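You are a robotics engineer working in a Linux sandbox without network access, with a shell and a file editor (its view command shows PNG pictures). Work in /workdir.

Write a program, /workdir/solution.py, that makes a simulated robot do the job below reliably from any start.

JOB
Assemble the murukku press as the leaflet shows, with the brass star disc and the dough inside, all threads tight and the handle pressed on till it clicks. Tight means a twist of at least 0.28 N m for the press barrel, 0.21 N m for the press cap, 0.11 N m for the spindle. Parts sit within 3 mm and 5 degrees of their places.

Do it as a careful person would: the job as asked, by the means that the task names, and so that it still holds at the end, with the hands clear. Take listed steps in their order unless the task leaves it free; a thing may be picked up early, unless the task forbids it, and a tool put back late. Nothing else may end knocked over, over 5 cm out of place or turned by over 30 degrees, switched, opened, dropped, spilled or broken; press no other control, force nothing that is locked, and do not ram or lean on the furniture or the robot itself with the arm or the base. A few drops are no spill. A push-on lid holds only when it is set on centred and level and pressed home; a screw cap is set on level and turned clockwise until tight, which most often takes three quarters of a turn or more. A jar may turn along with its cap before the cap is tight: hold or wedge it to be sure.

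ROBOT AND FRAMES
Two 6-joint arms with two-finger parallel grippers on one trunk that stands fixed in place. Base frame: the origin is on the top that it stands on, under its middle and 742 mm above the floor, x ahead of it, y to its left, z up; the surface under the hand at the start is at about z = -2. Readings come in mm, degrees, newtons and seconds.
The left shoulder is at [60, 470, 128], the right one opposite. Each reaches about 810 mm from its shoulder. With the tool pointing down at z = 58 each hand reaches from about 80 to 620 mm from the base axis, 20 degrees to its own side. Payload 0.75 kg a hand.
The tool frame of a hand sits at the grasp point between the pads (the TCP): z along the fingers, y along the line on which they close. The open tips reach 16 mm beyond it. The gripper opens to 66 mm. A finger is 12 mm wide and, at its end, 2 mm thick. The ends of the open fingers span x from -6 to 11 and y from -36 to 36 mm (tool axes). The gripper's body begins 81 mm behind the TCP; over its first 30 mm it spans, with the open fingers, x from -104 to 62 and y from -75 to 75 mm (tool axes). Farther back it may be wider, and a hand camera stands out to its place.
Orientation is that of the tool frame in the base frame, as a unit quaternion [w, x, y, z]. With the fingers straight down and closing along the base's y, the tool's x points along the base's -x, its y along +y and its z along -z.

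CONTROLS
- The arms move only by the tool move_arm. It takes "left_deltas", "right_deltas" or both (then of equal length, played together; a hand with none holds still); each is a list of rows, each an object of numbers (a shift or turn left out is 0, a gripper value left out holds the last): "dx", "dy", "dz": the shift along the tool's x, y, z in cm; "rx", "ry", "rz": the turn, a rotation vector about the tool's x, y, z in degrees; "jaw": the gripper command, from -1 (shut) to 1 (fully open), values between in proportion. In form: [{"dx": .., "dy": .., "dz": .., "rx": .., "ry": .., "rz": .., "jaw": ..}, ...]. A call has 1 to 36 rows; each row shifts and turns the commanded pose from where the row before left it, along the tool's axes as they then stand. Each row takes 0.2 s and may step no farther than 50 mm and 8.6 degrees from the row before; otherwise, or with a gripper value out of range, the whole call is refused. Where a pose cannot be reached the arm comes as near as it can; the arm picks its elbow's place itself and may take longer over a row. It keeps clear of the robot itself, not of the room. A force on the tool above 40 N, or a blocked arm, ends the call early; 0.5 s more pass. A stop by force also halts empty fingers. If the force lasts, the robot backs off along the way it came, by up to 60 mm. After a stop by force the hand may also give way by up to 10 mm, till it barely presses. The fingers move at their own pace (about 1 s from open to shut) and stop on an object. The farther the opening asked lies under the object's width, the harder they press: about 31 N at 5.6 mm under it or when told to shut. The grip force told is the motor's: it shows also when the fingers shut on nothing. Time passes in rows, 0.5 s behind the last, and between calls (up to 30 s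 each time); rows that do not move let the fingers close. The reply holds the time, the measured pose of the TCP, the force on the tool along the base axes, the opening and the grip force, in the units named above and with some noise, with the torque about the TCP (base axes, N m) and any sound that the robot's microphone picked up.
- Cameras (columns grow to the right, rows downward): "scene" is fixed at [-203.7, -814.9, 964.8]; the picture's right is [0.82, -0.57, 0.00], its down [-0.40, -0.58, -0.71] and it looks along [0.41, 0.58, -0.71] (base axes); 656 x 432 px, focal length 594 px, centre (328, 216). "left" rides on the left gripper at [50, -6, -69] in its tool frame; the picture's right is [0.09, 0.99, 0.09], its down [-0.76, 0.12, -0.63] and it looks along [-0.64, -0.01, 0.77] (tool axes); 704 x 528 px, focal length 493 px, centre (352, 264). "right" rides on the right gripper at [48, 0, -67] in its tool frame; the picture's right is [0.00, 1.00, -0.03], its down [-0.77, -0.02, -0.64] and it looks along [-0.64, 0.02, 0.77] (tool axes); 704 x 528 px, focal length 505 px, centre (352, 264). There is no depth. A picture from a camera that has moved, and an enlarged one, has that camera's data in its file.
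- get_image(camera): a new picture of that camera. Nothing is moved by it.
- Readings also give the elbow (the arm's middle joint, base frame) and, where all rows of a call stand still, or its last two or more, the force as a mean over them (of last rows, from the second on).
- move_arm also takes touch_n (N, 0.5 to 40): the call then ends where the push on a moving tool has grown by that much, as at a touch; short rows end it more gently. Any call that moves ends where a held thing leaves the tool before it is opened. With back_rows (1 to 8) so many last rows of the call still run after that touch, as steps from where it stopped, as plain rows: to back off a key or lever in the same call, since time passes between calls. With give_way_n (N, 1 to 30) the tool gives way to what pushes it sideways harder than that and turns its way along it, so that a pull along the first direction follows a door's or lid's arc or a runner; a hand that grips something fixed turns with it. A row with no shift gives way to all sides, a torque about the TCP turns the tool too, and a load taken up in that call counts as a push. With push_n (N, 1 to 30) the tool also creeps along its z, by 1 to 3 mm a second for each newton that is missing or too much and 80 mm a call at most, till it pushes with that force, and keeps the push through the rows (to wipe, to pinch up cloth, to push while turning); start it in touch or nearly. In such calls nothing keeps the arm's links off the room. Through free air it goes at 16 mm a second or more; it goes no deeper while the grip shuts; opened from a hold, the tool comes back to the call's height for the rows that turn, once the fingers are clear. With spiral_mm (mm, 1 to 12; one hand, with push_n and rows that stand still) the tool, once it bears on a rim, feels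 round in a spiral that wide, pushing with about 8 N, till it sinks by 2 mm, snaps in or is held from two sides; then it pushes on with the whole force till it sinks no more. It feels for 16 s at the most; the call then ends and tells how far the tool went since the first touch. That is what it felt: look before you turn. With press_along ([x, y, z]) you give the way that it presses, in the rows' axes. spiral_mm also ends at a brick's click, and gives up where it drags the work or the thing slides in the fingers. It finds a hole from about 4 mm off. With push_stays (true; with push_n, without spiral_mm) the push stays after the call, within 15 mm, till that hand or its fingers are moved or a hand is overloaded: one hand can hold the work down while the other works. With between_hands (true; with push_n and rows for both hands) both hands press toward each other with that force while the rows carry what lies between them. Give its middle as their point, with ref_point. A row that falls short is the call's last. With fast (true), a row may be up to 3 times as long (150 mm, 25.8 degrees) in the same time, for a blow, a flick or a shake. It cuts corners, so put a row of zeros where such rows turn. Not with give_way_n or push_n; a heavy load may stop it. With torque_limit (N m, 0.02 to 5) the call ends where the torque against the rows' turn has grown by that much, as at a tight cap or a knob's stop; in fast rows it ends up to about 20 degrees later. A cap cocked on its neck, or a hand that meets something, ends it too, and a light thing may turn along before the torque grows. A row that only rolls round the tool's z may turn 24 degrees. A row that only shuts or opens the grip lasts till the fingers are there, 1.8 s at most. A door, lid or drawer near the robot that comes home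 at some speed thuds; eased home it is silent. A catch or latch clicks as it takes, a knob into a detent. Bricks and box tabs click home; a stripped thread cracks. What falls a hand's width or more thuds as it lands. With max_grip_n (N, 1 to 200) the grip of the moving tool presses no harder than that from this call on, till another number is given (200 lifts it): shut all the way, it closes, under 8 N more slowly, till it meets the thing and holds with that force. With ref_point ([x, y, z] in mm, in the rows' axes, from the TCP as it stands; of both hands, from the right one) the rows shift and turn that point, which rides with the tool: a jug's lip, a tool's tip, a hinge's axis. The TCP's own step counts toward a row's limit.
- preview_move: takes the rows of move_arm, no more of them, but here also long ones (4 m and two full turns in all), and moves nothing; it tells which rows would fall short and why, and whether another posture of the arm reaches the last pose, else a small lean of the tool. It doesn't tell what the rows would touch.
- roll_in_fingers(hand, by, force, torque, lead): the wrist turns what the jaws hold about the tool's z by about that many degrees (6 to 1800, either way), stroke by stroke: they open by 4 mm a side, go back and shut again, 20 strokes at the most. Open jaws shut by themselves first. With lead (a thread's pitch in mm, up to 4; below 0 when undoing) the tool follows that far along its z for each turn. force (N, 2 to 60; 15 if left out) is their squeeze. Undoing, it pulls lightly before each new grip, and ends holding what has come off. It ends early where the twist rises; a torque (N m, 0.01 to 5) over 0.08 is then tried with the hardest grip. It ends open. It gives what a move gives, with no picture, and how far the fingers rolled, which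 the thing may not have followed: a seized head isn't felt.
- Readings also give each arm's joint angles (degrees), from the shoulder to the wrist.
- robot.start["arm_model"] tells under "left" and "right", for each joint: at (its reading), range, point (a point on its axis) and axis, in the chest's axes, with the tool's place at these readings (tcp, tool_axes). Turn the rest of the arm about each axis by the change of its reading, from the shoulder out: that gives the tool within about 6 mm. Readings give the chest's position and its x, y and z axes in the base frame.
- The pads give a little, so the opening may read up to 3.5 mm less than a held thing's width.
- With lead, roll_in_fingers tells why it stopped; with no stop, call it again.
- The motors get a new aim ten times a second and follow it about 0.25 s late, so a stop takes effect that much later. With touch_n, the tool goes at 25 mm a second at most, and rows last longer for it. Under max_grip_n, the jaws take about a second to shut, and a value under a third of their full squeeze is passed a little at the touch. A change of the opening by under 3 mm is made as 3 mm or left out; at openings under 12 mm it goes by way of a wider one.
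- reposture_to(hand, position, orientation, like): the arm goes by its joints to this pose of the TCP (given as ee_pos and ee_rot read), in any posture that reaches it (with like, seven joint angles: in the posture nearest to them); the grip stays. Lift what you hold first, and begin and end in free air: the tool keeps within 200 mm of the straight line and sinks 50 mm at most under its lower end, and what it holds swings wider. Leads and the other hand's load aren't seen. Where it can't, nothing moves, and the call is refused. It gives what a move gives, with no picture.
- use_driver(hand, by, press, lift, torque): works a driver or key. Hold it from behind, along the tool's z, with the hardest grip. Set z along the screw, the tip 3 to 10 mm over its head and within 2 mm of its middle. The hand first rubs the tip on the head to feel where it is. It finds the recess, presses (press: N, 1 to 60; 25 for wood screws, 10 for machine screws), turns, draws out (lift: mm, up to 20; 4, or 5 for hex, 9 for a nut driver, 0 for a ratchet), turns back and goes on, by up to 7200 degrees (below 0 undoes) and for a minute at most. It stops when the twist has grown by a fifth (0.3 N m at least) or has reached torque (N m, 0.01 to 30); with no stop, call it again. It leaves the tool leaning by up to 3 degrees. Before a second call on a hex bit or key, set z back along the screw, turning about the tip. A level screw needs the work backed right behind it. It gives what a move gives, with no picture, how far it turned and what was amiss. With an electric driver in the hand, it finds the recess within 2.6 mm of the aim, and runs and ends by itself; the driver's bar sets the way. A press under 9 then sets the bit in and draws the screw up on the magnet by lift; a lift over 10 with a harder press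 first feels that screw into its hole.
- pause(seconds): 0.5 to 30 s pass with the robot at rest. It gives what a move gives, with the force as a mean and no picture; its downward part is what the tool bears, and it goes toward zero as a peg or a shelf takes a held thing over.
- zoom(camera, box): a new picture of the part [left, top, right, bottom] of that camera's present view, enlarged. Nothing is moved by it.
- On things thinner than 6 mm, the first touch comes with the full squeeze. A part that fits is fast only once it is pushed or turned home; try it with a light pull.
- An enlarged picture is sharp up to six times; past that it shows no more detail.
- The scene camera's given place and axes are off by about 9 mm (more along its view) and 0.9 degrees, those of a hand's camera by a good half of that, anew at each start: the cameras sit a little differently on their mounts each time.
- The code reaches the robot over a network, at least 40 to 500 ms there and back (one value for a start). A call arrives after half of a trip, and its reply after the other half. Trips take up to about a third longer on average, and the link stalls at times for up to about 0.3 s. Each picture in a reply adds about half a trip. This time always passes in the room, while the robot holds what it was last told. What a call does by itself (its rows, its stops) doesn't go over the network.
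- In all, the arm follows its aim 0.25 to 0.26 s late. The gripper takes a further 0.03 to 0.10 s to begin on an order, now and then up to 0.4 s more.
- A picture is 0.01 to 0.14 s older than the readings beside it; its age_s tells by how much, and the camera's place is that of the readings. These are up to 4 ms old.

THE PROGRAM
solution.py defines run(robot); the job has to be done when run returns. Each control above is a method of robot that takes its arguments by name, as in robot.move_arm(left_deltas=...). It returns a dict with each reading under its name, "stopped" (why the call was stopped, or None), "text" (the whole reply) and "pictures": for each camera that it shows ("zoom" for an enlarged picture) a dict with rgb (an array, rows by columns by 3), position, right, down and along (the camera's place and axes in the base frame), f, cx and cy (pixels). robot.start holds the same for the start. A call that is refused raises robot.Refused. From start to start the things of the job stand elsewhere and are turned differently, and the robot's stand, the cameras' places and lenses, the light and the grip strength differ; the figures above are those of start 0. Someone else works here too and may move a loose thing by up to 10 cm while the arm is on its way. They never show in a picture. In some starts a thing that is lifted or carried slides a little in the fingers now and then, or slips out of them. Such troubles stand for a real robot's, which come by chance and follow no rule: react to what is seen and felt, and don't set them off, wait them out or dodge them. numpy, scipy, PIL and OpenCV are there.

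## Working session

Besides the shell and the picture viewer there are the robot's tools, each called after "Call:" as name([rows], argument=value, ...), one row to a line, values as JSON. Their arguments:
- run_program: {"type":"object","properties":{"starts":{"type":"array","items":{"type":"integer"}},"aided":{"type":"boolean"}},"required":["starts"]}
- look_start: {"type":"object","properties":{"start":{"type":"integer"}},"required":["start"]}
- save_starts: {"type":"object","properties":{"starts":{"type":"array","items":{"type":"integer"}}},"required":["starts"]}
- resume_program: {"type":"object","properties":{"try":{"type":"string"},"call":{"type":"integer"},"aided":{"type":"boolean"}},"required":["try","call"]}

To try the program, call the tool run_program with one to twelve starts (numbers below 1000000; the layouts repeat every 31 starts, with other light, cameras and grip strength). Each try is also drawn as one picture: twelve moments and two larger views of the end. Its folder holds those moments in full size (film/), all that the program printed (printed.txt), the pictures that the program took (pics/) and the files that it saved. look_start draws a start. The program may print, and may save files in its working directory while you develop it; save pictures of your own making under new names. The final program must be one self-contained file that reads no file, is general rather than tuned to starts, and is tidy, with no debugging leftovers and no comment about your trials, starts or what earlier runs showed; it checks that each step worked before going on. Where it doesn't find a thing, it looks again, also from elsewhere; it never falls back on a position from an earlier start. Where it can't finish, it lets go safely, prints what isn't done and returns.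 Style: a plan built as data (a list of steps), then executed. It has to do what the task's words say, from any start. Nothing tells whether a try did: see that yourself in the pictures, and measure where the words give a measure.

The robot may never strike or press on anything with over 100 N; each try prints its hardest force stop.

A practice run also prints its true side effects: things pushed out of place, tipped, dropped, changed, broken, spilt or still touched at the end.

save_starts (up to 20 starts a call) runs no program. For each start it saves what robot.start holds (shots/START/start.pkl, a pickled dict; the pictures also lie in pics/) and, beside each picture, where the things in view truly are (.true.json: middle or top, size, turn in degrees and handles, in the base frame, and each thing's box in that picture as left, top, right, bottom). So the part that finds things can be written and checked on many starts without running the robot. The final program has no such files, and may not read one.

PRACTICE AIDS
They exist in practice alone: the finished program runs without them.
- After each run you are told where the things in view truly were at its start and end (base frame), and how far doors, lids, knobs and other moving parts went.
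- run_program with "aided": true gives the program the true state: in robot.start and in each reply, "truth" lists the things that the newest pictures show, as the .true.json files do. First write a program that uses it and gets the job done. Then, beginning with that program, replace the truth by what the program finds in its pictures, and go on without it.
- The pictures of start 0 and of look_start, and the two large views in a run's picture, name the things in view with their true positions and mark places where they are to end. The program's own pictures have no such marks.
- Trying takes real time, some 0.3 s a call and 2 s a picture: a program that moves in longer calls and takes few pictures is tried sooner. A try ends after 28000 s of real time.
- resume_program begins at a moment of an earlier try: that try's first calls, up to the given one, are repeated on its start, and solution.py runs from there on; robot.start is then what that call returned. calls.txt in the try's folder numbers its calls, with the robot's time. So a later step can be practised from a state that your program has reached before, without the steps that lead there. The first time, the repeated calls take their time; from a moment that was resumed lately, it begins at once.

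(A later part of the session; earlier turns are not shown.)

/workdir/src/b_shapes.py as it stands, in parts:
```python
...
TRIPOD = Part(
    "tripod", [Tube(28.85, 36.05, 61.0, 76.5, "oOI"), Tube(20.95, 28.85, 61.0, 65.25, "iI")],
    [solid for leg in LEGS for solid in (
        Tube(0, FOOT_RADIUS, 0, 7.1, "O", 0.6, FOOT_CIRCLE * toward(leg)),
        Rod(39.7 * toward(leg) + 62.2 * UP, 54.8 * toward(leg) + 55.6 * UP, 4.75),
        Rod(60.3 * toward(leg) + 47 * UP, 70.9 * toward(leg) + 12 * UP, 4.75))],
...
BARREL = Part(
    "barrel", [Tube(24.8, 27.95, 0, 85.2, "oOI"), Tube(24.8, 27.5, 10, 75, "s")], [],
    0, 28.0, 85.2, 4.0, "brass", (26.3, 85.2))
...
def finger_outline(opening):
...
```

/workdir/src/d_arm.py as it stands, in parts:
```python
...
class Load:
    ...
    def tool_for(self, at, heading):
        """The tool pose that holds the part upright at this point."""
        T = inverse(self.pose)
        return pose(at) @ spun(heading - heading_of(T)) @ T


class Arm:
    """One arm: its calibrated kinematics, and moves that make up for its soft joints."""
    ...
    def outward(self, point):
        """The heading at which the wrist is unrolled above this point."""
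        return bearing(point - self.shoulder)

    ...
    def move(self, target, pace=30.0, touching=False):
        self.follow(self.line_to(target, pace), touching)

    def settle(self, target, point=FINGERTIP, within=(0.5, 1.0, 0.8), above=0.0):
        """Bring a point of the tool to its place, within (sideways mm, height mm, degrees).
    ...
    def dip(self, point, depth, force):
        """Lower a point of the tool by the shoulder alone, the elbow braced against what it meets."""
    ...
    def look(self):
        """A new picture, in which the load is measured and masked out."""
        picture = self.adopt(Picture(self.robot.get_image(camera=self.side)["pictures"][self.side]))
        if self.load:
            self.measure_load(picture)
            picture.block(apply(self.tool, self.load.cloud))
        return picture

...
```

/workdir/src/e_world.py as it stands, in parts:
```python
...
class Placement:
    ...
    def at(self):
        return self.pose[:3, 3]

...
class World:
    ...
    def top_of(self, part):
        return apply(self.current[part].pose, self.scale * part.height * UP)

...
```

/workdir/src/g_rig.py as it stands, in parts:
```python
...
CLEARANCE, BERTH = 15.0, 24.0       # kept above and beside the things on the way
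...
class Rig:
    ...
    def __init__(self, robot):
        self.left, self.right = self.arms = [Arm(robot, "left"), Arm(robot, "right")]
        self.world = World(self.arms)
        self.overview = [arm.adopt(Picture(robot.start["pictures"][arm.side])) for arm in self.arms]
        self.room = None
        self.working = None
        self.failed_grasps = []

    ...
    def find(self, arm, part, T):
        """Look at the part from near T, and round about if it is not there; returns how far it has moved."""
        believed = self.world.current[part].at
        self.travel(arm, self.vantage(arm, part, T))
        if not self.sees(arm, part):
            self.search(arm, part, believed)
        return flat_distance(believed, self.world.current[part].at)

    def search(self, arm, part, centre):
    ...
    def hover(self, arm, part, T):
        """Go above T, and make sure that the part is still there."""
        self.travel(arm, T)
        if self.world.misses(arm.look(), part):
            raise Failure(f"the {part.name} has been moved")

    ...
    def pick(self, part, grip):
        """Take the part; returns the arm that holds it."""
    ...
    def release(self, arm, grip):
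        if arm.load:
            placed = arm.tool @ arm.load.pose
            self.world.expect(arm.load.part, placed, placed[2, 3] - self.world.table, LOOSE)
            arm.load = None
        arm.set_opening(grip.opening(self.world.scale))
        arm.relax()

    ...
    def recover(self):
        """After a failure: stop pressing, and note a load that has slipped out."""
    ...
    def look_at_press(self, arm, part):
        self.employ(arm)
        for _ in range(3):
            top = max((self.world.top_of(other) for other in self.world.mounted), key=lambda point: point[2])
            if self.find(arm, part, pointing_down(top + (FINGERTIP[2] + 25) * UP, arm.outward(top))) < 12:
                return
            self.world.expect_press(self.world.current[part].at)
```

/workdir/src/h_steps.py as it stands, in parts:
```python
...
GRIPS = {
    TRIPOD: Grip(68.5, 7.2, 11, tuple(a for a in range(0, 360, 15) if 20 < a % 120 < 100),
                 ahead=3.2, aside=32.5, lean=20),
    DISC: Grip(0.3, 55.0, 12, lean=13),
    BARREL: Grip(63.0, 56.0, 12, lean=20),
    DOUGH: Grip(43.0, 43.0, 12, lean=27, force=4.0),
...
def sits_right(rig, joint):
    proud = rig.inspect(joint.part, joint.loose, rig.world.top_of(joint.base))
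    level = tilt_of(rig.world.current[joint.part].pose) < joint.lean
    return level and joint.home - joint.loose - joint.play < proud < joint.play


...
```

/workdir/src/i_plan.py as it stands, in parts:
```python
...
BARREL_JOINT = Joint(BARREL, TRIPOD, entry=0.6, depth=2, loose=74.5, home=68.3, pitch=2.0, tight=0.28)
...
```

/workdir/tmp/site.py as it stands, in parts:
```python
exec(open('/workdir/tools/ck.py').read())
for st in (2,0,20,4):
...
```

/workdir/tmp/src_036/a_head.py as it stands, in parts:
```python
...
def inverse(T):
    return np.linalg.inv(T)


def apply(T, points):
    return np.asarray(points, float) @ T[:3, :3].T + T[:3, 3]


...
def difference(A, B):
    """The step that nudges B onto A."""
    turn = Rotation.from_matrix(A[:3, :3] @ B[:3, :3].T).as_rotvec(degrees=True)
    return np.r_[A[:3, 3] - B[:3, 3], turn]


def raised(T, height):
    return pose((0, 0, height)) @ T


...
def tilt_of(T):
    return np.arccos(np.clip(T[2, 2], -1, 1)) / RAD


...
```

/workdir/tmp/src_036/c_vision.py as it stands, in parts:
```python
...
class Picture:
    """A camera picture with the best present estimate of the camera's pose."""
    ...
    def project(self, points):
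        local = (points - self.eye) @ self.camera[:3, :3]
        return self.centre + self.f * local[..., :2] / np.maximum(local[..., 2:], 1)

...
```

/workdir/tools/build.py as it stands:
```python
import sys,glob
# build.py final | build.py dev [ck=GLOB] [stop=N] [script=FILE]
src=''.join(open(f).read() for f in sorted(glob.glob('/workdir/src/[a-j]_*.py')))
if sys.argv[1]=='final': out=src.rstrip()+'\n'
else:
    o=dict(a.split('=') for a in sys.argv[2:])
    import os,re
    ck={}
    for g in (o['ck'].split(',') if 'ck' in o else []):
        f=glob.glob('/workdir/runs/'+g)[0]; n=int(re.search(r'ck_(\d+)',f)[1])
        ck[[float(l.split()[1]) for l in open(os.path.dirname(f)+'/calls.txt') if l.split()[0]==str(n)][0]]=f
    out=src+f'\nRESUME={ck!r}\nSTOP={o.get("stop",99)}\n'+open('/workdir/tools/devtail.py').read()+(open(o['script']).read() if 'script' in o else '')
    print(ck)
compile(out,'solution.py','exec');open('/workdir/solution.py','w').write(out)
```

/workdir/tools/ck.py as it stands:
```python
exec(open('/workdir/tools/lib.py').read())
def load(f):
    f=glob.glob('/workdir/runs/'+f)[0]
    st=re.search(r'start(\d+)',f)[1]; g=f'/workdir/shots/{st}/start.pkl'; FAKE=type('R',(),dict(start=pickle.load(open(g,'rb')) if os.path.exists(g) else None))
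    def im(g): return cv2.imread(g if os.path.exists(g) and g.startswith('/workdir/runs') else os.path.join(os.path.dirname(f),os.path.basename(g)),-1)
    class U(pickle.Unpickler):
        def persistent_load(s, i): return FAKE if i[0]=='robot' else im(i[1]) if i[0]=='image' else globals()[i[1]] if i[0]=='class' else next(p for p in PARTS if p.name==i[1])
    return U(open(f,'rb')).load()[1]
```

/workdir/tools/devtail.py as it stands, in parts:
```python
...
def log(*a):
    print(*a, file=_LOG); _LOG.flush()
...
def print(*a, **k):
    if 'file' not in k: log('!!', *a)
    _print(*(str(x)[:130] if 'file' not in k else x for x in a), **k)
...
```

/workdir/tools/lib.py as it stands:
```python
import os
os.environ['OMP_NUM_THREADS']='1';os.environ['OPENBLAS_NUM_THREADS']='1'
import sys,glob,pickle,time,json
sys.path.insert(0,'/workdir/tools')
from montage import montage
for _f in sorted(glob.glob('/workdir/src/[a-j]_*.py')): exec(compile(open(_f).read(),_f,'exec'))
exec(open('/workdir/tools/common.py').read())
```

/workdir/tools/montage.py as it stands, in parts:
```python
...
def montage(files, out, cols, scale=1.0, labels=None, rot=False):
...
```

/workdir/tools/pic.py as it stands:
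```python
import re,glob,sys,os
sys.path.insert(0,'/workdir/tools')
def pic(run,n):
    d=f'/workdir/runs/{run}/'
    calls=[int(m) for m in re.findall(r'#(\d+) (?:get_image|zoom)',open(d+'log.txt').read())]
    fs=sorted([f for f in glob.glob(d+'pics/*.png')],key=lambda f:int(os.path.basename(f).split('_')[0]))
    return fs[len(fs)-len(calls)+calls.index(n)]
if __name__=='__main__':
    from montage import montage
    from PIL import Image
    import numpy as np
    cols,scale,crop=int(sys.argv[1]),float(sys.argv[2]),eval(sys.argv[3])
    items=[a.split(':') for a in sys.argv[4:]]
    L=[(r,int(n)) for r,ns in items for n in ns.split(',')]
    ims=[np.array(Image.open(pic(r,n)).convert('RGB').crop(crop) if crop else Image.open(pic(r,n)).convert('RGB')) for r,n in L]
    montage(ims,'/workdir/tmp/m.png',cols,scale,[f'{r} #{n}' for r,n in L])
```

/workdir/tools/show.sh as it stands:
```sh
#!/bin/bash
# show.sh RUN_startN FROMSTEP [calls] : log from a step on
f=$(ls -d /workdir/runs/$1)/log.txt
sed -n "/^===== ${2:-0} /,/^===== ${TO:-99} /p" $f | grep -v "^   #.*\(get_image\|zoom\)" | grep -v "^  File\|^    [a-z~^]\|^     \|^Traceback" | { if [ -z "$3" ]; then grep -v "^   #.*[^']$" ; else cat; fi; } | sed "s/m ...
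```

```bash
cd /workdir && cat > tmp/t.py <<'EOF'
exec(open('/workdir/tools/ck.py').read())
rig=load('043_start6/ck*s0*'); w=rig.world
st=pickle.load(open('shots/6/start.pkl','rb'))
ims=[]
for arm in rig.arms:
    p=Picture(st['pictures'][arm.side]); a=Arm(type('R',(),dict(start=st)),arm.side)
    told=inverse(a.tool)@p.camera; print(arm.side,difference(arm.mount,told),difference(a.mount,told))
    p=rig.overview[rig.arms.index(arm)]
    p.camera=arm.mount; im=p.rgb.copy()
    for u in p.project(finger_outline(66)[0]): cv2.circle(im,(int(u[0]),int(u[1])),1,(255,0,0),-1)
    ims.append(im)
for k in (4,7,8,9):
    p=rig.overview[k]; im=p.rgb.copy()
    for pl in w.placements:
        for s in pl.sightings:
            if s.picture is p:
                for u in s.uv: cv2.circle(im,(int(u[0]),int(u[1])),1,(255,0,0),-1)
    ims.append(im)
montage(ims,'tmp/m.png',3)
EOF
python tmp/t.py
```

```text
left [  9.26   6.53 -16.5   -0.2   -0.04  -0.07] [  9.26   6.53 -16.5   -0.2   -0.04  -0.07]
right [6.6  3.04 4.9  0.23 0.42 0.08] [6.6  3.04 4.9  0.23 0.42 0.08]
```

View /workdir/tmp/m.png

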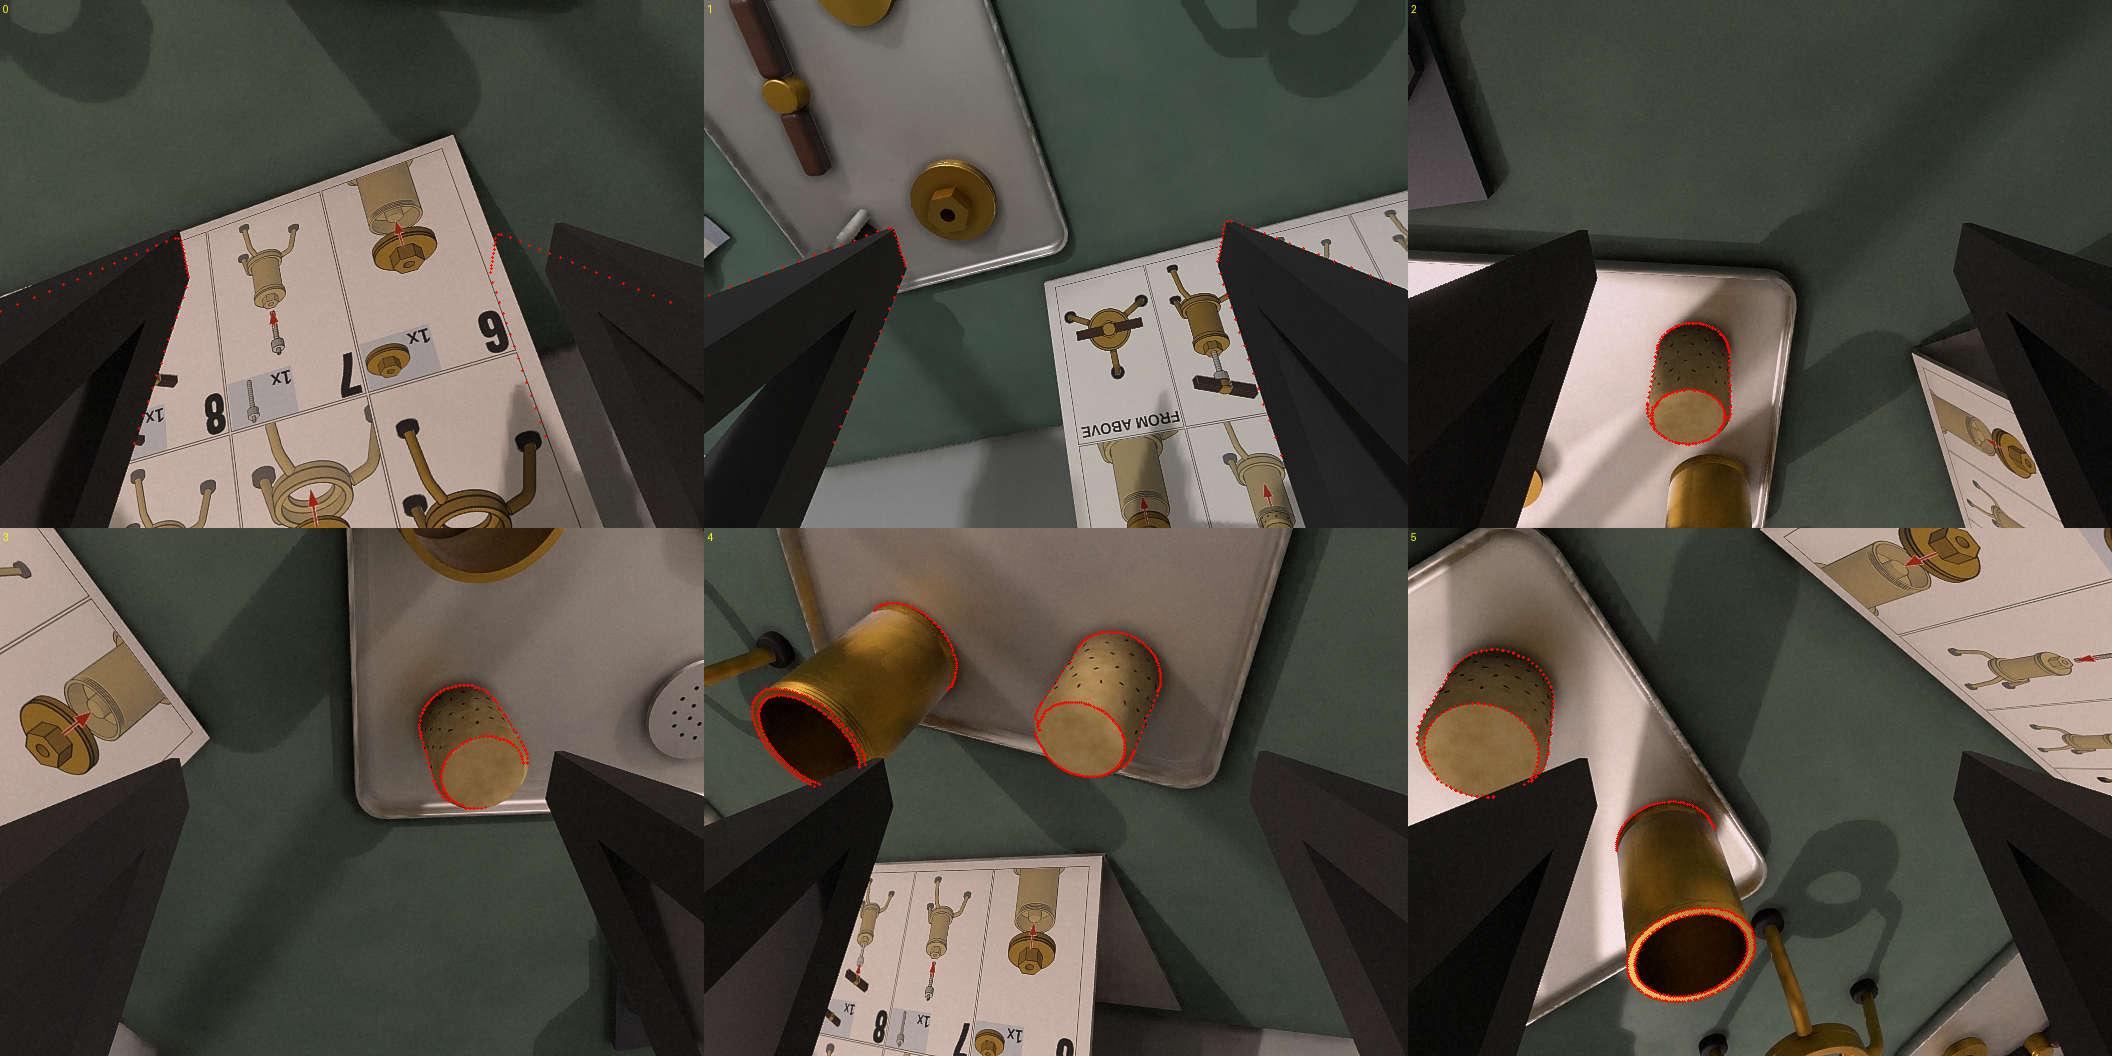

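```bash
cd /workdir && W=170 TO=3 tools/show.sh 043_start13 2 c | head -42; echo; W=170 TO=6 tools/show.sh 043_start9 5 | head -30
```

```text
===== 2 lay the star disc into the ring
 #59 t149 mv 20} p[239.6, -338.9, 212.8] F[4.1, 5.2, -2.2] M[0.06, -.15, -.02] o17.7 g0.2 
 #60 t157 mv 29} p[154.4, -34.9, 115.5] F[-3.7, 22.8, -4.5] M[-.3, .02, .04] o66.0 g0.1 
 seen tripod:0.90/1.0 | cost 261.2 s .992 table -4.0 new [] .6s
 #62 t159 mv 2, 'max_grip_n': 200.0} p[154.4, -34.9, 115.5] F[-3.0, 21.1, -4.3] M[-.32, .02, .02] o66.0 g0.0 
 #63 t164 mv 21} p[159.6, 212.1, 55.8] F[4.5, -14.0, -3.1] M[0.36, .03, .01] o66.0 g0.0 
 seen star disc:1.00/1.0 | cost 263.3 s .992 table -3.7 new [] .4s
 #65 t167 mv 6} p[166.9, 197.5, 47.7] F[-4.6, 10.8, .1] M[-.24, .02, .05] o66.0 g0.0 
 settled 0 calls, miss [-.46 .23 . -.23 -.37 -.09]
 #67 t169 mv 5} p[166.9, 197.0, 30.9] F[-.7, -1.4, 7.0] M[0.3, .18, .08] o66.0 g0.1 
 #68 t170 mv 2} p[167.9, 195.7, 29.0] F[-5.1, 10.9, .9] M[-.15, -.14, -.08] o66.0 g0.1 
 #69 t171 mv 2} p[167.1, 196.0, 28.1] F[2.2, -2.9, 6.8] M[0.34, .07, .01] o66.0 g0.1 
 #70 t172 mv 2} p[166.5, 197.3, 27.4] F[1.5, -3.1, 5.5] M[0.3, .07, .04] o66.0 g0.0 
 settled 3 calls, miss [-.31 .47 -.33 .38 .19 -.25]
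 #71 t174 mv 2, 'max_grip_n': 200.0} p[166.4, 196.3, 28.8] F[0.9, -2.9, 7.6] M[0.23, .14, .06] o0.0 g26.2 
!! lay the star disc into the ring: the fingers have missed the star disc
 #72 t175 mv 2} p[166.3, 196.3, 28.7] F[-.5, -2.5, .0] M[0.27, .0, -.01] o0.0 g25.8 
 MOVED star disc [167.0, 195.0, 9.0] [182.0, 203.0, 8.0] 17
 #73 t176 mv 2, 'max_grip_n': 200.0} p[165.7, 195.9, 29.0] F[-.3, -2.5, -.6] M[0.17, -.03, -.03] o66.0 g0.1 
 #74 t181 mv 15} p[148.2, 197.1, 52.9] F[0.1, 2.8, -8.5] M[-.28, .09, -.05] o66.0 g0.0 
 seen | cost 263.3 s .992 table -3.7 new [] 1.6s
 MISSED star disc 75
== checkpoint miss 75 real 300 s
 #76 t188 mv 23} p[131.5, 304.0, 168.7] F[2.2, -4.8, -5.1] M[-.29, -.22, .0] o66.0 g0.1 
 seen star disc:1.00/1.0 | cost 279.8 s .992 table -3.7 new ['star disc'] 1.6s
 #78 t191 mv 2, 'max_grip_n': 200.0} p[131.5, 304.0, 168.7] F[2.9, -4.9, -5.2] M[-.33, -.18, -.03] o66.0 g0.0 
 #79 t197 mv 27} p[172.0, 195.9, 57.6] F[-5.4, 10.2, -.6] M[-.24, -.18, -.06] o66.0 g0.0 
 seen star disc:0.99/1.0 | cost 284.6 s .992 table -3.8 new [] .5s
 #81 t200 mv 6} p[188.8, 203.5, 50.4] F[-2.0, 1.9, 2.3] M[-.33, -.14, .05] o66.0 g0.0 
 #83 t201 mv 2} p[189.2, 205.1, 49.2] F[5.2, -10.9, -.7] M[0.27, .16, .0] o66.0 g0.0 
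 settled 1 calls, miss [0.8 -.06 -1.28 .05 -.13 .11]
 #84 t203 mv 6} p[188.8, 203.6, 28.7] F[1.4, -3.4, 5.9] M[0.33, .07, -.06] o66.0 g0.0 
 #85 t204 mv 2} p[187.8, 203.6, 28.6] F[1.4, -1.2, 5.1] M[-.15, -.07, .03] o66.0 g0.0 
 #86 t205 mv 2} p[187.5, 205.0, 26.3] F[-1.6, 1.3, 4.2] M[-.31, -.11, .07] o66.0 g0.1 
 #87 t206 mv 2} p[187.7, 205.4, 26.2] F[2.2, -5.7, -3.4] M[0.05, .04, .0] o66.0 g0.0 
 #88 t208 mv 2} p[187.8, 205.4, 26.2] F[1.2, -4.3, -5.9] M[-.25, -.14, .05] o66.0 g0.1 
 #89 t209 mv 2} p[187.3, 206.1, 26.4] F[2.7, -3.2, -6.9] M[-.28, -.15, .08] o66.0 g0.1 
 #90 t210 mv 2} p[188.2, 204.6, 27.2] F[1.0, 1.2, -7.4] M[0.3, .15, .07] o66.0 g0.0 
 settled 6 calls, miss [0.31 -.13 .09 .18 -.02 -.37]
 MOVED star disc [182.0, 203.0, 8.0] [185.0, 208.0, 7.0] 14
 #91 t212 mv 2, 'max_grip_n': 200.0} p[188.8, 203.5, 27.7] F[-1.4, 3.1, -6.2] M[0.08, .0, -.01] o0.0 g25.9 
!! lay the star disc into the ring: the fingers have missed the star disc

===== 5 put the dough into the barrel
 seen barrel:0.96/0.9 | cost 151.6 s .959 table -7.6 new [] .7s
 seen dough:0.89/1.0 | cost 153.5 s .960 table -7.7 new [] .4s
 settled 2 calls, miss [0.95 -.89 -.4 -.13 -.27 .4 ]
 settled 2 calls, miss [0.19 -.48 .79 .17 .16 -.19]
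 LOAD dough foot [21.61 -.04 52.74] lean [-25.52 .01] moved [0.34 -.4 -.48] q .93 .94 2 vs truth (([-.03, -.88, 1.47]), 1)
 seen barrel:0.98/0.8 | cost 154.7 s .960 table -7.8 new [] .4s
 LOAD dough foot [21.6 -.07 52.76] lean [-25.51 .04] moved [-.01 -.03 .02] q .96 .96 2 vs truth (([-1.58, -1.03, .84]), 1)
 settled 2 calls, miss [-.49 -.14 5.14 .3 -.04 -.35]
 LOAD dough foot [22.04 -.07 52.25] lean [-25.66 .01] moved [0.44 . -.51] q .95 .95 2 vs truth (([-1.93, -.29, 1.59]), 0)
 DIP 13.4 [0.87 -.32 -11.66]
 MOVED dough roll [154.0, -77.0, 123.0] [150.0, -77.0, 86.0] 0
 MOVED press tripod [159.0, -60.0, 29.0] [180.0, 36.0, 29.0] 0
 MOVED star disc [154.0, -76.0, 57.0] [177.0, 19.0, 57.0] 0
 MOVED dough roll [150.0, -77.0, 86.0] [176.0, 22.0, 86.0] 0
 MOVED press barrel [153.0, -76.0, 99.0] [176.0, 19.0, 99.0] 0
 seen | cost 154.7 s .960 table -7.8 new [] .7s
 MISSED dough 311
== checkpoint miss 311 real 677 s
 seen | cost 154.7 s .960 table -7.8 new [] .8s
 MISSED dough 313
== checkpoint miss 313 real 681 s
 seen | cost 154.7 s .960 table -7.8 new [] .9s
 MISSED dough 315
== checkpoint miss 315 real 685 s
 seen | cost 154.7 s .960 table -7.8 new [] .8s
 MISSED dough 317
== checkpoint miss 317 real 689 s
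 seen | cost 154.7 s .960 table -7.8 new [] .8s
 MISSED dough 319
```

```bash
cd /workdir && W=150 TO=4 tools/show.sh 043_start11 2 | grep -v "settled" | head -64
```

```text
===== 2 lay the star disc into the ring
 seen tripod:0.97/1.0 | cost 193.8 s 1.079 table -6.0 new [] .6s
 seen star disc:0.99/1.0 | cost 197.5 s 1.079 table -6.3 new [] .4s
 LOAD star disc foot [1.58 -.09 15.52] lean [-12.81 -.17] moved [-.29 -.11 -.38] q .98 .98 3 vs truth (([1.18, 2.05, 1.31]), 1)
 seen tripod:0.84/1.0 | cost 201.3 s 1.080 table -6.3 new [] 5.0s
 LOAD star disc foot [1.55 -.07 15.6 ] lean [-12.86 -.17] moved [-.03 .02 .08] q 1.0 1.0 3 vs truth (([2.38, 1.45, 2.27]), 3)
 LOAD star disc foot [1.6 -.06 15.51] lean [-12.93 -.2 ] moved [0.05 .01 -.09] q .99 .99 3 vs truth (([1.36, 1.57, .81]), 0)
 DIP 6.0 [0.73 .05 -3.08]
 MOVED star disc [142.0, -87.0, 80.0] [141.0, -87.0, 66.0] 0
 seen tripod:0.86/1.0 star disc:0.96/0.9 | cost 202.2 s 1.079 table -6.3 new [] 1.3s
 INSPECT star disc proud .79 tilt .4 [143.31 -85.72 64.91] moved [0. -.55] vs truth (([2.32, 1.27, -.09]), 0) tripod yaw 31.0
== checkpoint s2 100 real 334 s
===== 3 set the barrel into the ring
 seen tripod:0.94/1.0 star disc:0.95/0.8 | cost 205.0 s 1.079 table -6.3 new [] .7s
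 seen barrel:0.97/1.0 | cost 205.4 s 1.080 table -6.4 new [] .4s
 LOAD barrel foot [24.8 -.09 79.53] lean [-19.12 .02] moved [-.25 -.23 -.26] q .98 .98 2 vs truth (([1.23, 2.33, .71]), 1)
 seen tripod:0.93/0.8 | cost 208.5 s 1.080 table -6.3 new [] .6s
 LOAD barrel foot [24.89 -.12 79.47] lean [-19.15 .04] moved [0.09 -.04 -.06] q .97 .97 2 vs truth (([1.64, 1.64, 1.86]), 3)
 LOAD barrel foot [24.88 -.1 79.47] lean [-19.14 .02] moved [-.01 .02 . ] q .97 .97 2 vs truth (([1.8 , 2.03, -.07]), 0)
 DIP 10.1 [0.09 1.68 -8.29]
 LANDED [-.25 .9 -.3 ] next [0. -.25]
 LOAD barrel foot [24.21 .07 79.8 ] lean [-18.58 -.12] moved [-.67 .18 .33] q .97 .97 2 vs truth (([2.21, 1.55, -.05]), 1)
 DIP 8.2 [1.55 .89 -5.97]
 LANDED [1.77 -.7 .04] next [0. -.25]
 LOAD barrel foot [24.35 .04 79.72] lean [-18.63 -.09] moved [0.14 -.03 -.08] q .97 .97 2 vs truth (([1.94, 1.52, -.28]), 0)
 DIP 9.9 [0.43 -.64 -7.09]
 LANDED [0.18 -1.82 .68] next [0. -.25]
 LOAD barrel foot [23.98 .03 79.78] lean [-18.32 -.08] moved [-.37 -.01 .06] q .99 .99 2 vs truth (([1.82, 1.79, .17]), 0)
 DIP 7.4 [-.06 .32 -4.79]
 LANDED [-.35 -.72 .43] next [0.5 . ]
 LOAD barrel foot [23.44 .28 80.07] lean [-17.87 -.28] moved [-.55 .24 .29] q 1.0 1.0 2 vs truth (([2.05, 1.35, .71]), 1)
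 DIP 9.9 [0.89 -.5 -7.82]
 LANDED [1.96 -2.24 -.05] next [0.5 . ]
 LOAD barrel foot [23.15 .16 80.13] lean [-17.58 -.19] moved [-.29 -.11 .06] q .97 .99 2 vs truth (([2.13, 1.76, -.32]), 0)
 DIP 9.9 [0.27 .88 -8.06]
 LANDED [1.15 -.14 -.33] next [-1.25 .25]
 LOAD barrel foot [22.54 .37 80.39] lean [-17.04 -.35] moved [-.61 .21 .26] q 1.0 1.0 2 vs truth (([2.08, 2.45, .5 ]), 1)
 DIP 7.7 [-1.9 -1.79 -5.07]
 LANDED [-2.72 -2.31 .49] next [-1.25 .25]
 LOAD barrel foot [22.88 .4 80.28] lean [-17.34 -.37] moved [0.34 .03 -.11] q 1.0 1.0 2 vs truth (([1.78, 1.82, -.02]), 1)
 DIP 8.2 [0.01 1.45 -5.35]
 LANDED [-1.36 1.91 .69] next [-1.25 .25]
 LOAD barrel foot [23. .35 80.2 ] lean [-17.43 -.33] moved [0.13 -.05 -.08] q .97 .97 2 vs truth (([1.85, 2.18, .64]), 0)
 DIP 9.9 [0.56 -.05 -7.39]
 LANDED [-.92 -.72 .31] next [0. .]
 LOAD barrel foot [22.35 .43 80.46] lean [-16.87 -.4 ] moved [-.65 .08 .25] q 1.0 1.0 2 vs truth (([2.13, 1.49, .57]), 1)
 DIP 7.8 [0.43 1.3 -5.9 ]
 LANDED [0.73 -.29 -.27] next [-1.5 .5]
 LOAD barrel foot [22.28 .45 80.19] lean [-16.62 -.42] moved [-.07 .02 -.27] q 1.0 1.0 2 vs truth (([1.6 , 1.36, .13]), 1)
 DIP 9.4 [2.41 -.11 -6.93]
 LANDED [1. .16 .26] next [-1.5 .5]
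 LOAD barrel foot [21.74 .52 80.79] lean [-16.22 -.47] moved [-.54 .07 .61] q .99 .99 2 vs truth (([2.07, 1.72, .44]), 0)
 DIP 7.7 [-.29 .14 -5.14]
 LANDED [-1.28 -.87 .36] next [-1.5 .5]
 LOAD barrel foot [21.46 .48 80.87] lean [-16. -.43] moved [-.28 -.05 .08] q .99 .99 2 vs truth (([1.52, 1.37, .75]), 0)
 DIP 9.0 [-.05 -1.37 -6.38]
 LANDED [-1.74 -1.93 .43] next [-1.5 .5]
 LOAD barrel foot [21.63 .45 80.79] lean [-16.13 -.41] moved [0.17 -.03 -.08] q .99 .99 2 vs truth (([1.52, 2.07, .02]), 0)
 DIP 8.2 [-.45 -.07 -5.56]
!! set the barrel into the ring: the barrel does not find its place on the tripod
 LOAD barrel foot [21.14 .4 80.96] lean [-15.77 -.37] moved [-.48 -.05 .17] q .99 .99 2 vs truth (([1.05, 2.42, 2.51]), 3)
 seen tripod:0.93/0.8 | cost 210.0 s 1.080 table -6.4 new ['tripod'] 1.1s
 LOAD barrel foot [21.21 .39 80.92] lean [-15.8 -.37] moved [0.07 -.01 -.04] q .95 .96 2 vs truth (([2.47, 1.36, 3.36]), 7)
 LOAD barrel foot [21.24 .39 80.89] lean [-15.81 -.36] moved [0.03 -. -.03] q .99 .99 2 vs truth (([1.81, 1.43, .41]), 0)
```

```bash
cd /workdir && cat > tools/landings.py <<'EOF'
import re,sys,glob,numpy as np
step=int(sys.argv[1]); extra=float(sys.argv[2])
v=lambda s:np.array(s.split(),float)
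for f in sorted(sum((glob.glob(f'/workdir/runs/{r}_*/log.txt') for r in sys.argv[3:]),[])):
    t=open(f).read(); m=re.search(rf'===== {step} .*?(?====== |\Z)',t,re.S)
    if not m: continue
    out=[];miss=None
    for l in m[0].split('\n'):
        if l.startswith('  settled'): miss=v(re.search(r'miss \[(.*?)\]',l)[1])
        if l.startswith('  DIP'):
            d=v(re.search(r'\[(.*?)\]',l)[1]); out.append('(%.1f %.1f|%.1f)'%(*(miss[:2]+d[:2]),float(l.split()[1])-extra+d[2]))
        if l.startswith('  INSPECT'): out.append(' '.join(l.split()[2:6] if 'disc' not in l else l.split()[3:7]))
    print(f[14:26],re.findall(r' s (\d\.\d+)',t)[-1],len(out)-1,' '.join(out[-7:]).replace('0.','.'))
EOF
python tools/landings.py 3 2 036 040 043; echo; python tools/landings.py 9 3.5 043;  echo; python tools/landings.py 11 5 043; python tools/pic.py 3 0.7 None 043_start13:64,66,75,77,80
```

```text
036_start0/l 0.924 1 (-.3 .8|-2.5) proud -1.09 tilt .1
036_start2/l 0.984 1 (-.4 .1|-1.3) proud .59 tilt .2
036_start20/ 1.072 9 (.1 -1.6|.9) (.1 -.5|.9) (.2 -.1|1.0) (1.4 -.8|1.0) (.1 .0|1.0) (-1.6 -.0|-1.1) proud .83 tilt .5
036_start4/l 1.066 3 (-1.1 -.4|.8) (-1.4 -1.6|1.0) (.5 -.4|-1.0) proud .50 tilt .5
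040_start11/ 1.079 5 (-.1 -1.4|.3) (-.3 .1|-1.4) proud 1.31 tilt 9.7 proud 1.20 tilt 14.0 proud .13 tilt 12.3 proud 1.62 tilt 14.6
040_start17/ 1.045 1 (-.3 1.0|-1.4) proud .63 tilt .6
040_start5/l 1.042 1 (.9 2.1|-1.7) proud .05 tilt .4
043_start10/ 0.950 3 (-.3 1.3|.0) (.6 -1.0|.6) (-.2 -.2|-1.8) proud -.17 tilt .2
043_start11/ 1.080 78 (.6 1.4|1.8) (-.3 .2|1.2) (-.1 -1.9|1.1) (-1.3 .1|1.2) (-.5 -.8|1.0) (-.8 -.2|1.2) (-.4 .1|-1.5)
043_start12/ 1.073 1 (.0 .7|-1.7) proud -.40 tilt .2
043_start14/ 1.028 1 (-.2 -1.3|-1.1) proud .12 tilt .3
043_start15/ 0.942 1 (-.1 1.1|-1.1) proud .83 tilt .3
043_start3/l 0.954 2 (-.4 1.3|.6) (-.0 .6|-1.7) proud -.09 tilt .3
043_start7/l 1.029 3 (.4 3.0|.4) (-.5 1.7|.9) (.1 .3|-1.6) proud .69 tilt .3
043_start8/l 0.968 1 (-.1 1.4|-2.0) proud -.23 tilt .5
043_start9/l 0.960 11 (-.5 -2.1|.5) (-.0 -1.1|.6) (.3 -2.4|.7) (-.2 -1.3|.7) (.0 -1.6|.7) (.3 .3|-1.8) proud .37 tilt .1

043_start10/ 0.950 1 (1.0 .1|-3.4) proud -4.27 tilt .2
043_start12/ 1.073 2 (.9 4.4|1.1) (.5 1.0|-2.3) proud -4.24 tilt .2
043_start14/ 1.028 1 (-.1 -.4|1.6) proud .79 tilt .3
043_start15/ 0.942 1 (-.2 -1.7|-.9) proud -1.43 tilt .2
043_start3/l 0.954 1 (-.2 -2.1|-5.3) proud -4.67 tilt .2
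043_start7/l 1.029 1 (.5 -1.0|.5) proud -.60 tilt .1
043_start8/l 0.968 1 (-.3 -1.2|-1.4) proud -1.90 tilt .1

043_start10/ 0.950 1 (.1 .7|-3.1) proud -.94 tilt 2.3
043_start12/ 1.073 1 (.1 .8|-6.2) proud .82 tilt 2.2
043_start14/ 1.028 1 (.6 .7|-5.0) proud 1.35 tilt 1.8
043_start15/ 0.942 1 (-.4 -.1|-4.8) proud .65 tilt .3
043_start3/l 0.954 2 (-.1 -.8|-1.3) (.2 .3|-4.3) proud 1.15 tilt 1.3
043_start7/l 1.029 1 (-.0 .3|-5.1) proud -1.51 tilt 2.3
043_start8/l 0.968 1 (.1 .8|-5.8) proud .84 tilt 2.4
```

View /workdir/tmp/m.png

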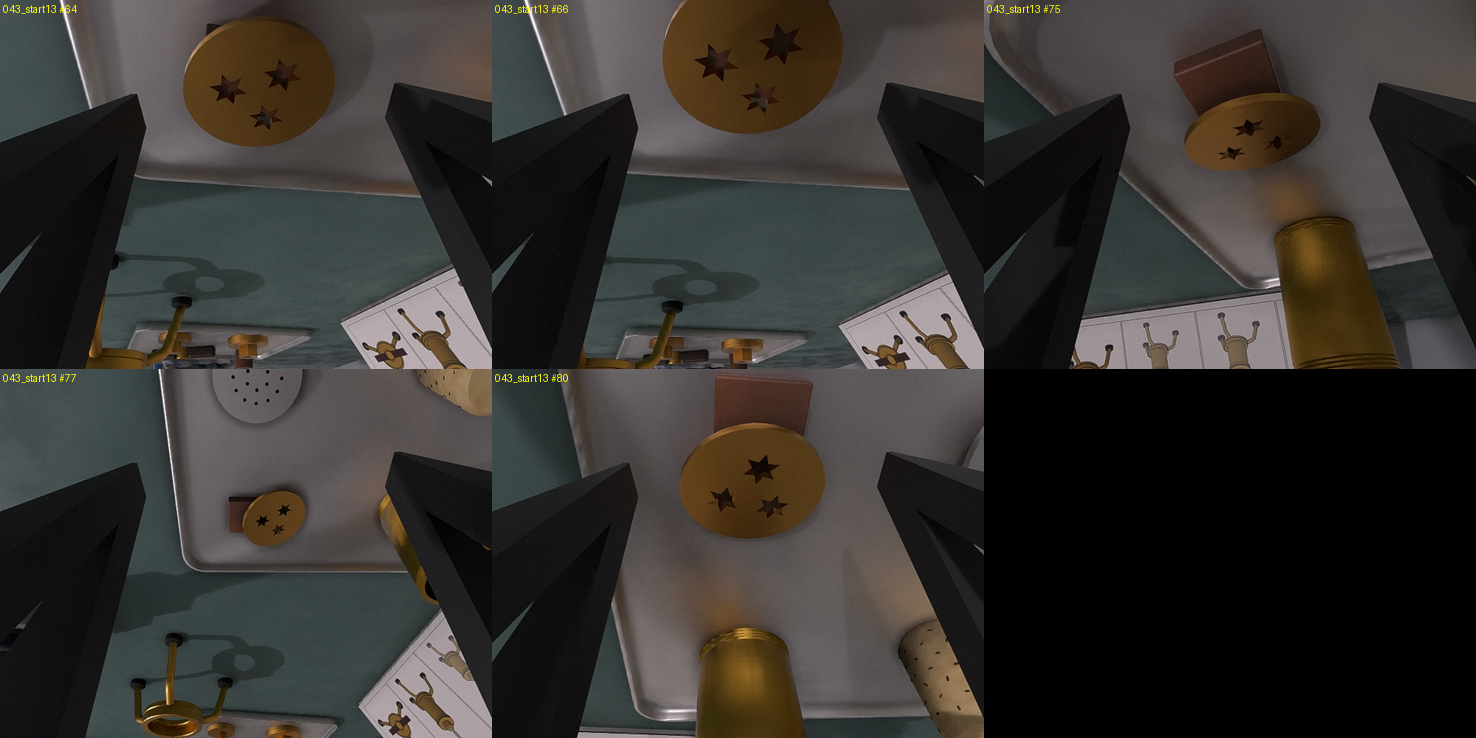

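```bash
cd /workdir && W=150 TO=4 tools/show.sh 043_start11 3 | grep "LANDED\|!!\|seen\|MOVED" | sed 's/ next.*//; s/ LANDED //; s/| cost.*new/new/' | cut -c1-90 | tr '\n' ' '; echo; W=150 tools/show.sh 043_start11 3 | grep LOAD | awk 'NR%8==0' | cut -c1-60;  W=170 tools/show.sh 043_start11 3 c | sed -n '22,48p'
```

```text
 seen tripod:0.94/1.0 star disc:0.95/0.8 new [] .7s  seen barrel:0.97/1.0 new [] .4s  seen tripod:0.93/0.8 new [] .6s [-.25 .9 -.3 ] [1.77 -.7 .04] [0.18 -1.82 .68] [-.35 -.72 .43] [1.96 -2.24 -.05] [1.15 -.14 -.33] [-2.72 -2.31 .49] [-1.36 1.91 .69] [-.92 -.72 .31] [0.73 -.29 -.27] [1. .16 .26] [-1.28 -.87 .36] [-1.74 -1.93 .43] !! set the barrel into the ring: the barrel does not find its place on the tripod  seen tripod:0.93/0.8 new ['tripod'] 1.1s [-.06 -1.71 1.03] [-.41 1.61 .31] [0.16 1.42 .58] [0.22 1.09 .3 ] [0.9 .89 .91] [0.91 3.03 .25] [-.27 -1.47 1.01] !! set the barrel into the ring: stopped in row 2 (left hand): the force on the tool passe  seen tripod:0.88/0.8 new [] .6s [-.49 -.9 1.21] [0.48 .07 1.17] [-.85 -.45 1.33] [-.49 2.6 .38] [0.25 -1.73 1.15] [-.03 -.67 1.15] [0.03 2.68 .22] [-.29 2.49 .58] [-.2 -3.09 .93] [-.15 2.3 .57] [0.39 1.62 .48] [0.19 -1.01 1.09] [0.16 2.36 .4 ] !! set the barrel into the ring: the barrel does not find its place on the tripod  seen tripod:0.90/0.8 new [] .6s [0.91 -.29 1.09] [-.06 .34 1.17] [0.24 -2.46 .98] [0.25 -.2 .97] [-.62 -2.66 1.23] [-1.97 -.99 .8 ] [0.03 -1.68 1.06] [-.92 -1.52 1.23] [-1.33 -.66 1.08] [-.49 -.75 1.12] [-1.56 .74 1.12] [1. .56 1.15] [2.17 2.95 .49] !! set the barrel into the ring: the barrel does not find its place on the tripod  seen tripod:0.89/0.8 new ['tripod'] 1.0s [0.46 .22 -.32] [0.92 -.76 .48] [0. 1.27 -.4 ] [1.69 -.94 -.42] [2.13 -.06 -.51] [-1.52 -1.15 .43] [-1.36 -1.01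 .58] [-1.83 .58 .45] [-1.44 .33 .34] [-1.57 -.87 .17] [-1.44 -.87 .37] [0.03 -.43 .33] [0.01 -4.07 .47] !! set the barrel into the ring: the barrel does not find its place on the tripod  seen tripod:0.86/0.7 new ['tripod'] 1.0s [0.89 -.39 .56] [0.55 -.95 .42] [-.08 1.17 .13] [0.31 -.3 .57] [0.14 .65 .43] [-.09 -.02 .5 ] [0.45 -.18 1.19] [-.37 1.12 1.2 ] [-.61 1.19 1.66] [-1.69 .36 1.08] [-1.09 -2.84 .92] [-2.42 -.69 1.01] [-1.43 -1.82 .85] !! set the barrel into the ring: the barrel does not find its place on the tripod !! Not done: set the barrel into the ring 
 LOAD barrel foot [23.15 .16 80.13] lean [-17.58 -.19] moved
 LOAD barrel foot [21.63 .45 80.79] lean [-16.13 -.41] moved
 LOAD barrel foot [18.68 .32 81.68] lean [-13.67 -.31] moved
 LOAD barrel foot [18.29 .04 81.94] lean [-12.82 -.09] moved
 LOAD barrel foot [19.29 -.15 81.68] lean [-13.49 .05] moved
 LOAD barrel foot [17.24 .31 82.48] lean [-11.69 -.31] moved
 LOAD barrel foot [30.91 1.17 78.12] lean [-21.84 -.99] move
 LOAD barrel foot [29.04 .82 78.68] lean [-20.3 -.72] moved 
 LOAD barrel foot [31.15 .58 77.85] lean [-21.67 -.53] moved
 LOAD barrel foot [31.06 .39 78.1 ] lean [-21.1 -.39] moved 
 LOAD barrel foot [29.6 .31 79.04] lean [-19.58 -.33] moved 
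 LOAD barrel foot [29.14 .21 79.89] lean [-18.8 -.24] moved 
 LOAD barrel foot [36.38 .19 79.05] lean [-23.58 -.22] moved
 #119 t255 mv 2} p[135.4, -85.2, 172.2] F[-2.5, 7.5, -1.6] M[0.38, -.02, -.02] o60.2 g32.7 
 settled 1 calls, miss [-.36 -.77 7.99 -.04 . -.03]
 LOAD barrel foot [24.88 -.1 79.47] lean [-19.14 .02] moved [-.01 .02 . ] q .97 .97 2 vs truth (([1.8 , 2.03, -.07]), 0)
 #121 t258 mv 9} p[136.0, -84.7, 163.9] F[-1.5, 16.6, .2] M[-.37, .28, -.05] o60.2 g33.2 
 DIP 10.1 [0.09 1.68 -8.29]
 #122 t259 mv 2} p[136.1, -84.7, 164.0] F[-.8, 10.6, -4.4] M[-.29, -.04, -.07] o60.2 g32.8 
 #123 t260 mv 2} p[136.1, -84.7, 164.0] F[0.9, -2.0, -4.9] M[-.04, -.09, -.03] o60.2 g32.8 
 LANDED [-.25 .9 -.3 ] next [0. -.25]
 #124 t261 mv 4} p[136.1, -84.7, 164.1] F[2.7, -8.7, -4.2] M[0.39, .18, -.01] o60.2 g32.4 
 #125 t262 mv 2} p[136.0, -84.8, 165.8] F[-1.3, 4.2, -11.2] M[-.03, -.08, .02] o60.2 g32.7 
 #126 t263 mv 2} p[136.0, -84.9, 166.1] F[1.4, -7.0, -5.9] M[0.51, .19, -.03] o60.2 g33.0 
 #127 t264 mv 2} p[136.4, -87.3, 171.1] F[-.9, 6.8, -13.7] M[-.39, .05, .01] o60.2 g33.1 
 #128 t265 mv 2} p[136.3, -85.7, 166.4] F[4.6, -25.8, 1.5] M[0.1, .0, -.07] o60.2 g33.0 
 #129 t266 mv 2} p[136.2, -84.1, 165.6] F[3.0, -7.7, -8.0] M[0.03, -.06, .01] o60.2 g33.2 
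 #130 t267 mv 2} p[134.8, -85.9, 168.4] F[1.4, -5.4, -10.0] M[0.37, .15, .03] o60.2 g32.8 
 #131 t268 mv 2} p[135.0, -86.4, 172.1] F[1.2, -11.3, -7.9] M[0.17, -.05, .02] o60.2 g33.2 
 #132 t269 mv 2} p[134.6, -85.3, 169.4] F[3.5, -26.7, 1.7] M[0.17, -.06, -.02] o60.2 g32.7 
 #133 t270 mv 2} p[135.5, -85.3, 169.4] F[-1.2, 3.3, -12.9] M[0.0, -.03, .05] o60.2 g33.3 
 #134 t271 mv 2} p[135.7, -86.3, 172.5] F[-.6, 4.5, -12.8] M[-.33, -.09, .03] o60.2 g32.8 
 #135 t272 mv 2} p[136.1, -86.1, 169.9] F[2.3, -20.0, -3.7] M[-.24, -.15, .06] o60.2 g32.4 
 #136 t273 mv 2} p[137.3, -85.4, 170.6] F[3.7, -24.2, -2.3] M[-.05, .13, -.03] o60.2 g33.2 
 #137 t274 mv 2} p[136.7, -85.3, 170.4] F[3.6, -20.6, -.3] M[0.24, -.01, -.04] o60.2 g33.2 
 #138 t275 mv 2} p[135.7, -85.5, 170.3] F[4.3, -24.4, 1.8] M[0.27, .02, -.09] o60.2 g33.0 
 settled 14 calls, miss [-.07 -.63 6.1 .09 . .24]
 LOAD barrel foot [24.21 .07 79.8 ] lean [-18.58 -.12] moved [-.67 .18 .33] q .97 .97 2 vs truth (([2.21, 1.55, -.05]), 1)
 #140 t277 mv 8} p[137.4, -85.5, 164.3] F[0.5, 2.2, 4.0] M[0.3, .31, -.08] o60.2 g33.3 
 DIP 8.2 [1.55 .89 -5.97]
```

```bash
cd /workdir && cat > tmp/s1.py <<'EOF'

def script(rig):
    world, joint, grip, arm = rig.world, BARREL_JOINT, GRIPS[BARREL], rig.left
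    rig.arm_for = lambda *a: arm
    rng = np.random.default_rng(arm.robot.n)
    rig.look_at_press(arm, TRIPOD)
    T = arm.robot.truth
    def tr(): return T['press barrel']['centre'], T['press barrel']['tilt'], 'yaw', (T['press barrel']['yaw'] - T['press tripod']['yaw']) % 360
    for k in range(14):
      try:
        if not arm.load: rig.pick(BARREL, grip)
        load = arm.load
        shift = np.r_[rng.normal(0, 0.8, 2), 0]; turn = rng.uniform(-14, 14)
        def aimed(shift=0):
            mouth = world.top_of(joint.base)
            return load.tool_for(mouth + shift, arm.outward(mouth) + turn)
        def offset(): return apply(arm.tool, load.foot) - world.top_of(joint.base)
        rig.find(arm, joint.base, raised(aimed(), CLEARANCE))
        rig.hover(arm, joint.base, aimed())
        arm.move(raised(aimed(shift), 8), 5)
        arm.settle(aimed(shift), load.foot, (0.9, 2.0, 0.8), above=6.0)
        arm.look()
        arm.dip(load.foot, offset()[2] + 2.1, 2.0)
        arm.look(); o = offset(); t = tr()
        rig.release(arm, grip)
        ok = sits_right(rig, joint)
        P = world.current[BARREL]
        log('TRIAL', o, t[1:], '->', ok, 'proud %.1f tilt %.1f' % (P.at[2] - world.table - world.scale * 74.5, tilt_of(P.pose)), tr())
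      except Failure as e:
        log('TRIAL fail', str(e)[:80]); rig.recover()
EOF
python tools/build.py dev ck='043_start11/ck_*_s2*,043_start9/ck_*_s2*,043_start7/ck_*_s2*' script=tmp/s1.py
```

```text
{211.7: '/workdir/runs/043_start11/ck_0100_s2.pkl', 216.8: '/workdir/runs/043_start9/ck_0087_s2.pkl', 215.3: '/workdir/runs/043_start7/ck_0084_s2.pkl'}
```

Call:
resume_program(try="043_start11", call=100, aided=true)

```text
start 11: the program ran to its end; ended at 296 s after 40 calls; force stops 0; side effects: press barrel is still touched; picture: runs/044_start11/film.png
truly, at the start (base frame, mm): press tripod middle [350.0, -57.0, 35.0], turned 19.0 degrees; star disc middle [300.0, 204.0, 6.0], turned -98.0 degrees; dough roll middle [421.0, 277.0, 28.0], turned -72.0 degrees; piston middle [271.0, -246.0, 11.0], turned 24.0 degrees; press barrel middle [431.0, 201.0, 43.0], turned -139.0 degrees; press cap middle [404.0, -296.0, 12.0], turned -122.0 degrees; spindle middle [402.0, -374.0, 51.0], turned 129.0 degrees; wooden handle middle [274.0, -373.0, 7.0], turned -24.0 degrees; disc tray middle [376.0, 244.0, -1.0], turned -101.0 degrees; noodle disc middle [319.0, 305.0, 6.0], turned -101.0 degrees; spindle tray middle [323.0, -319.0, 12.0], turned -102.0 degrees; murukku press leaflet middle [620.0, 16.0, 126.0], turned -98.0 degrees
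truly, at the end (base frame, mm): press tripod middle [233.0, 24.0, 90.0], turned 52.0 degrees; star disc middle [249.0, 12.0, 122.0], turned -106.0 degrees; dough roll middle [421.0, 277.0, 28.0], turned -72.0 degrees; piston middle [271.0, -246.0, 11.0], turned 24.0 degrees; press barrel middle [249.0, 14.0, 177.0], turned -179.0 degrees; press cap middle [404.0, -296.0, 12.0], turned -122.0 degrees; spindle middle [402.0, -374.0, 51.0], turned 129.0 degrees; wooden handle middle [274.0, -373.0, 7.0], turned -24.0 degrees; spindle tray middle [323.0, -319.0, 12.0], turned -102.0 degrees; napkin middle [239.0, -606.0, 16.0], its own corners [[243.0, -587.0, -6.0], [214.0, -703.0, 2.0], [247.0, -724.0, -6.0], [333.0, -502.0, -6.0]], 30% lying open; disc tray middle [376.0, 244.0, -1.0], turned -101.0 degrees; noodle disc middle [319.0, 305.0, 6.0], turned -101.0 degrees; murukku press leaflet middle [620.0, 16.0, 126.0], turned -98.0 degrees
solution.py", line 1824, in save
    _P(open(f'ck_{n:04d}_{name}.pkl', 'wb')).dump((n, rig)); log('== checkpoint', name, n, 'real %.0f s' % (_tm.time() - rig.left.robot.t0))
    ~~~~~~~~~~~~~~~~~~~~~~~~~~~~~~~~~~~~~~~~~~~~~^^^^^^^^^^
AttributeError: Can't get local object 'script.<locals>.<lambda>'
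```

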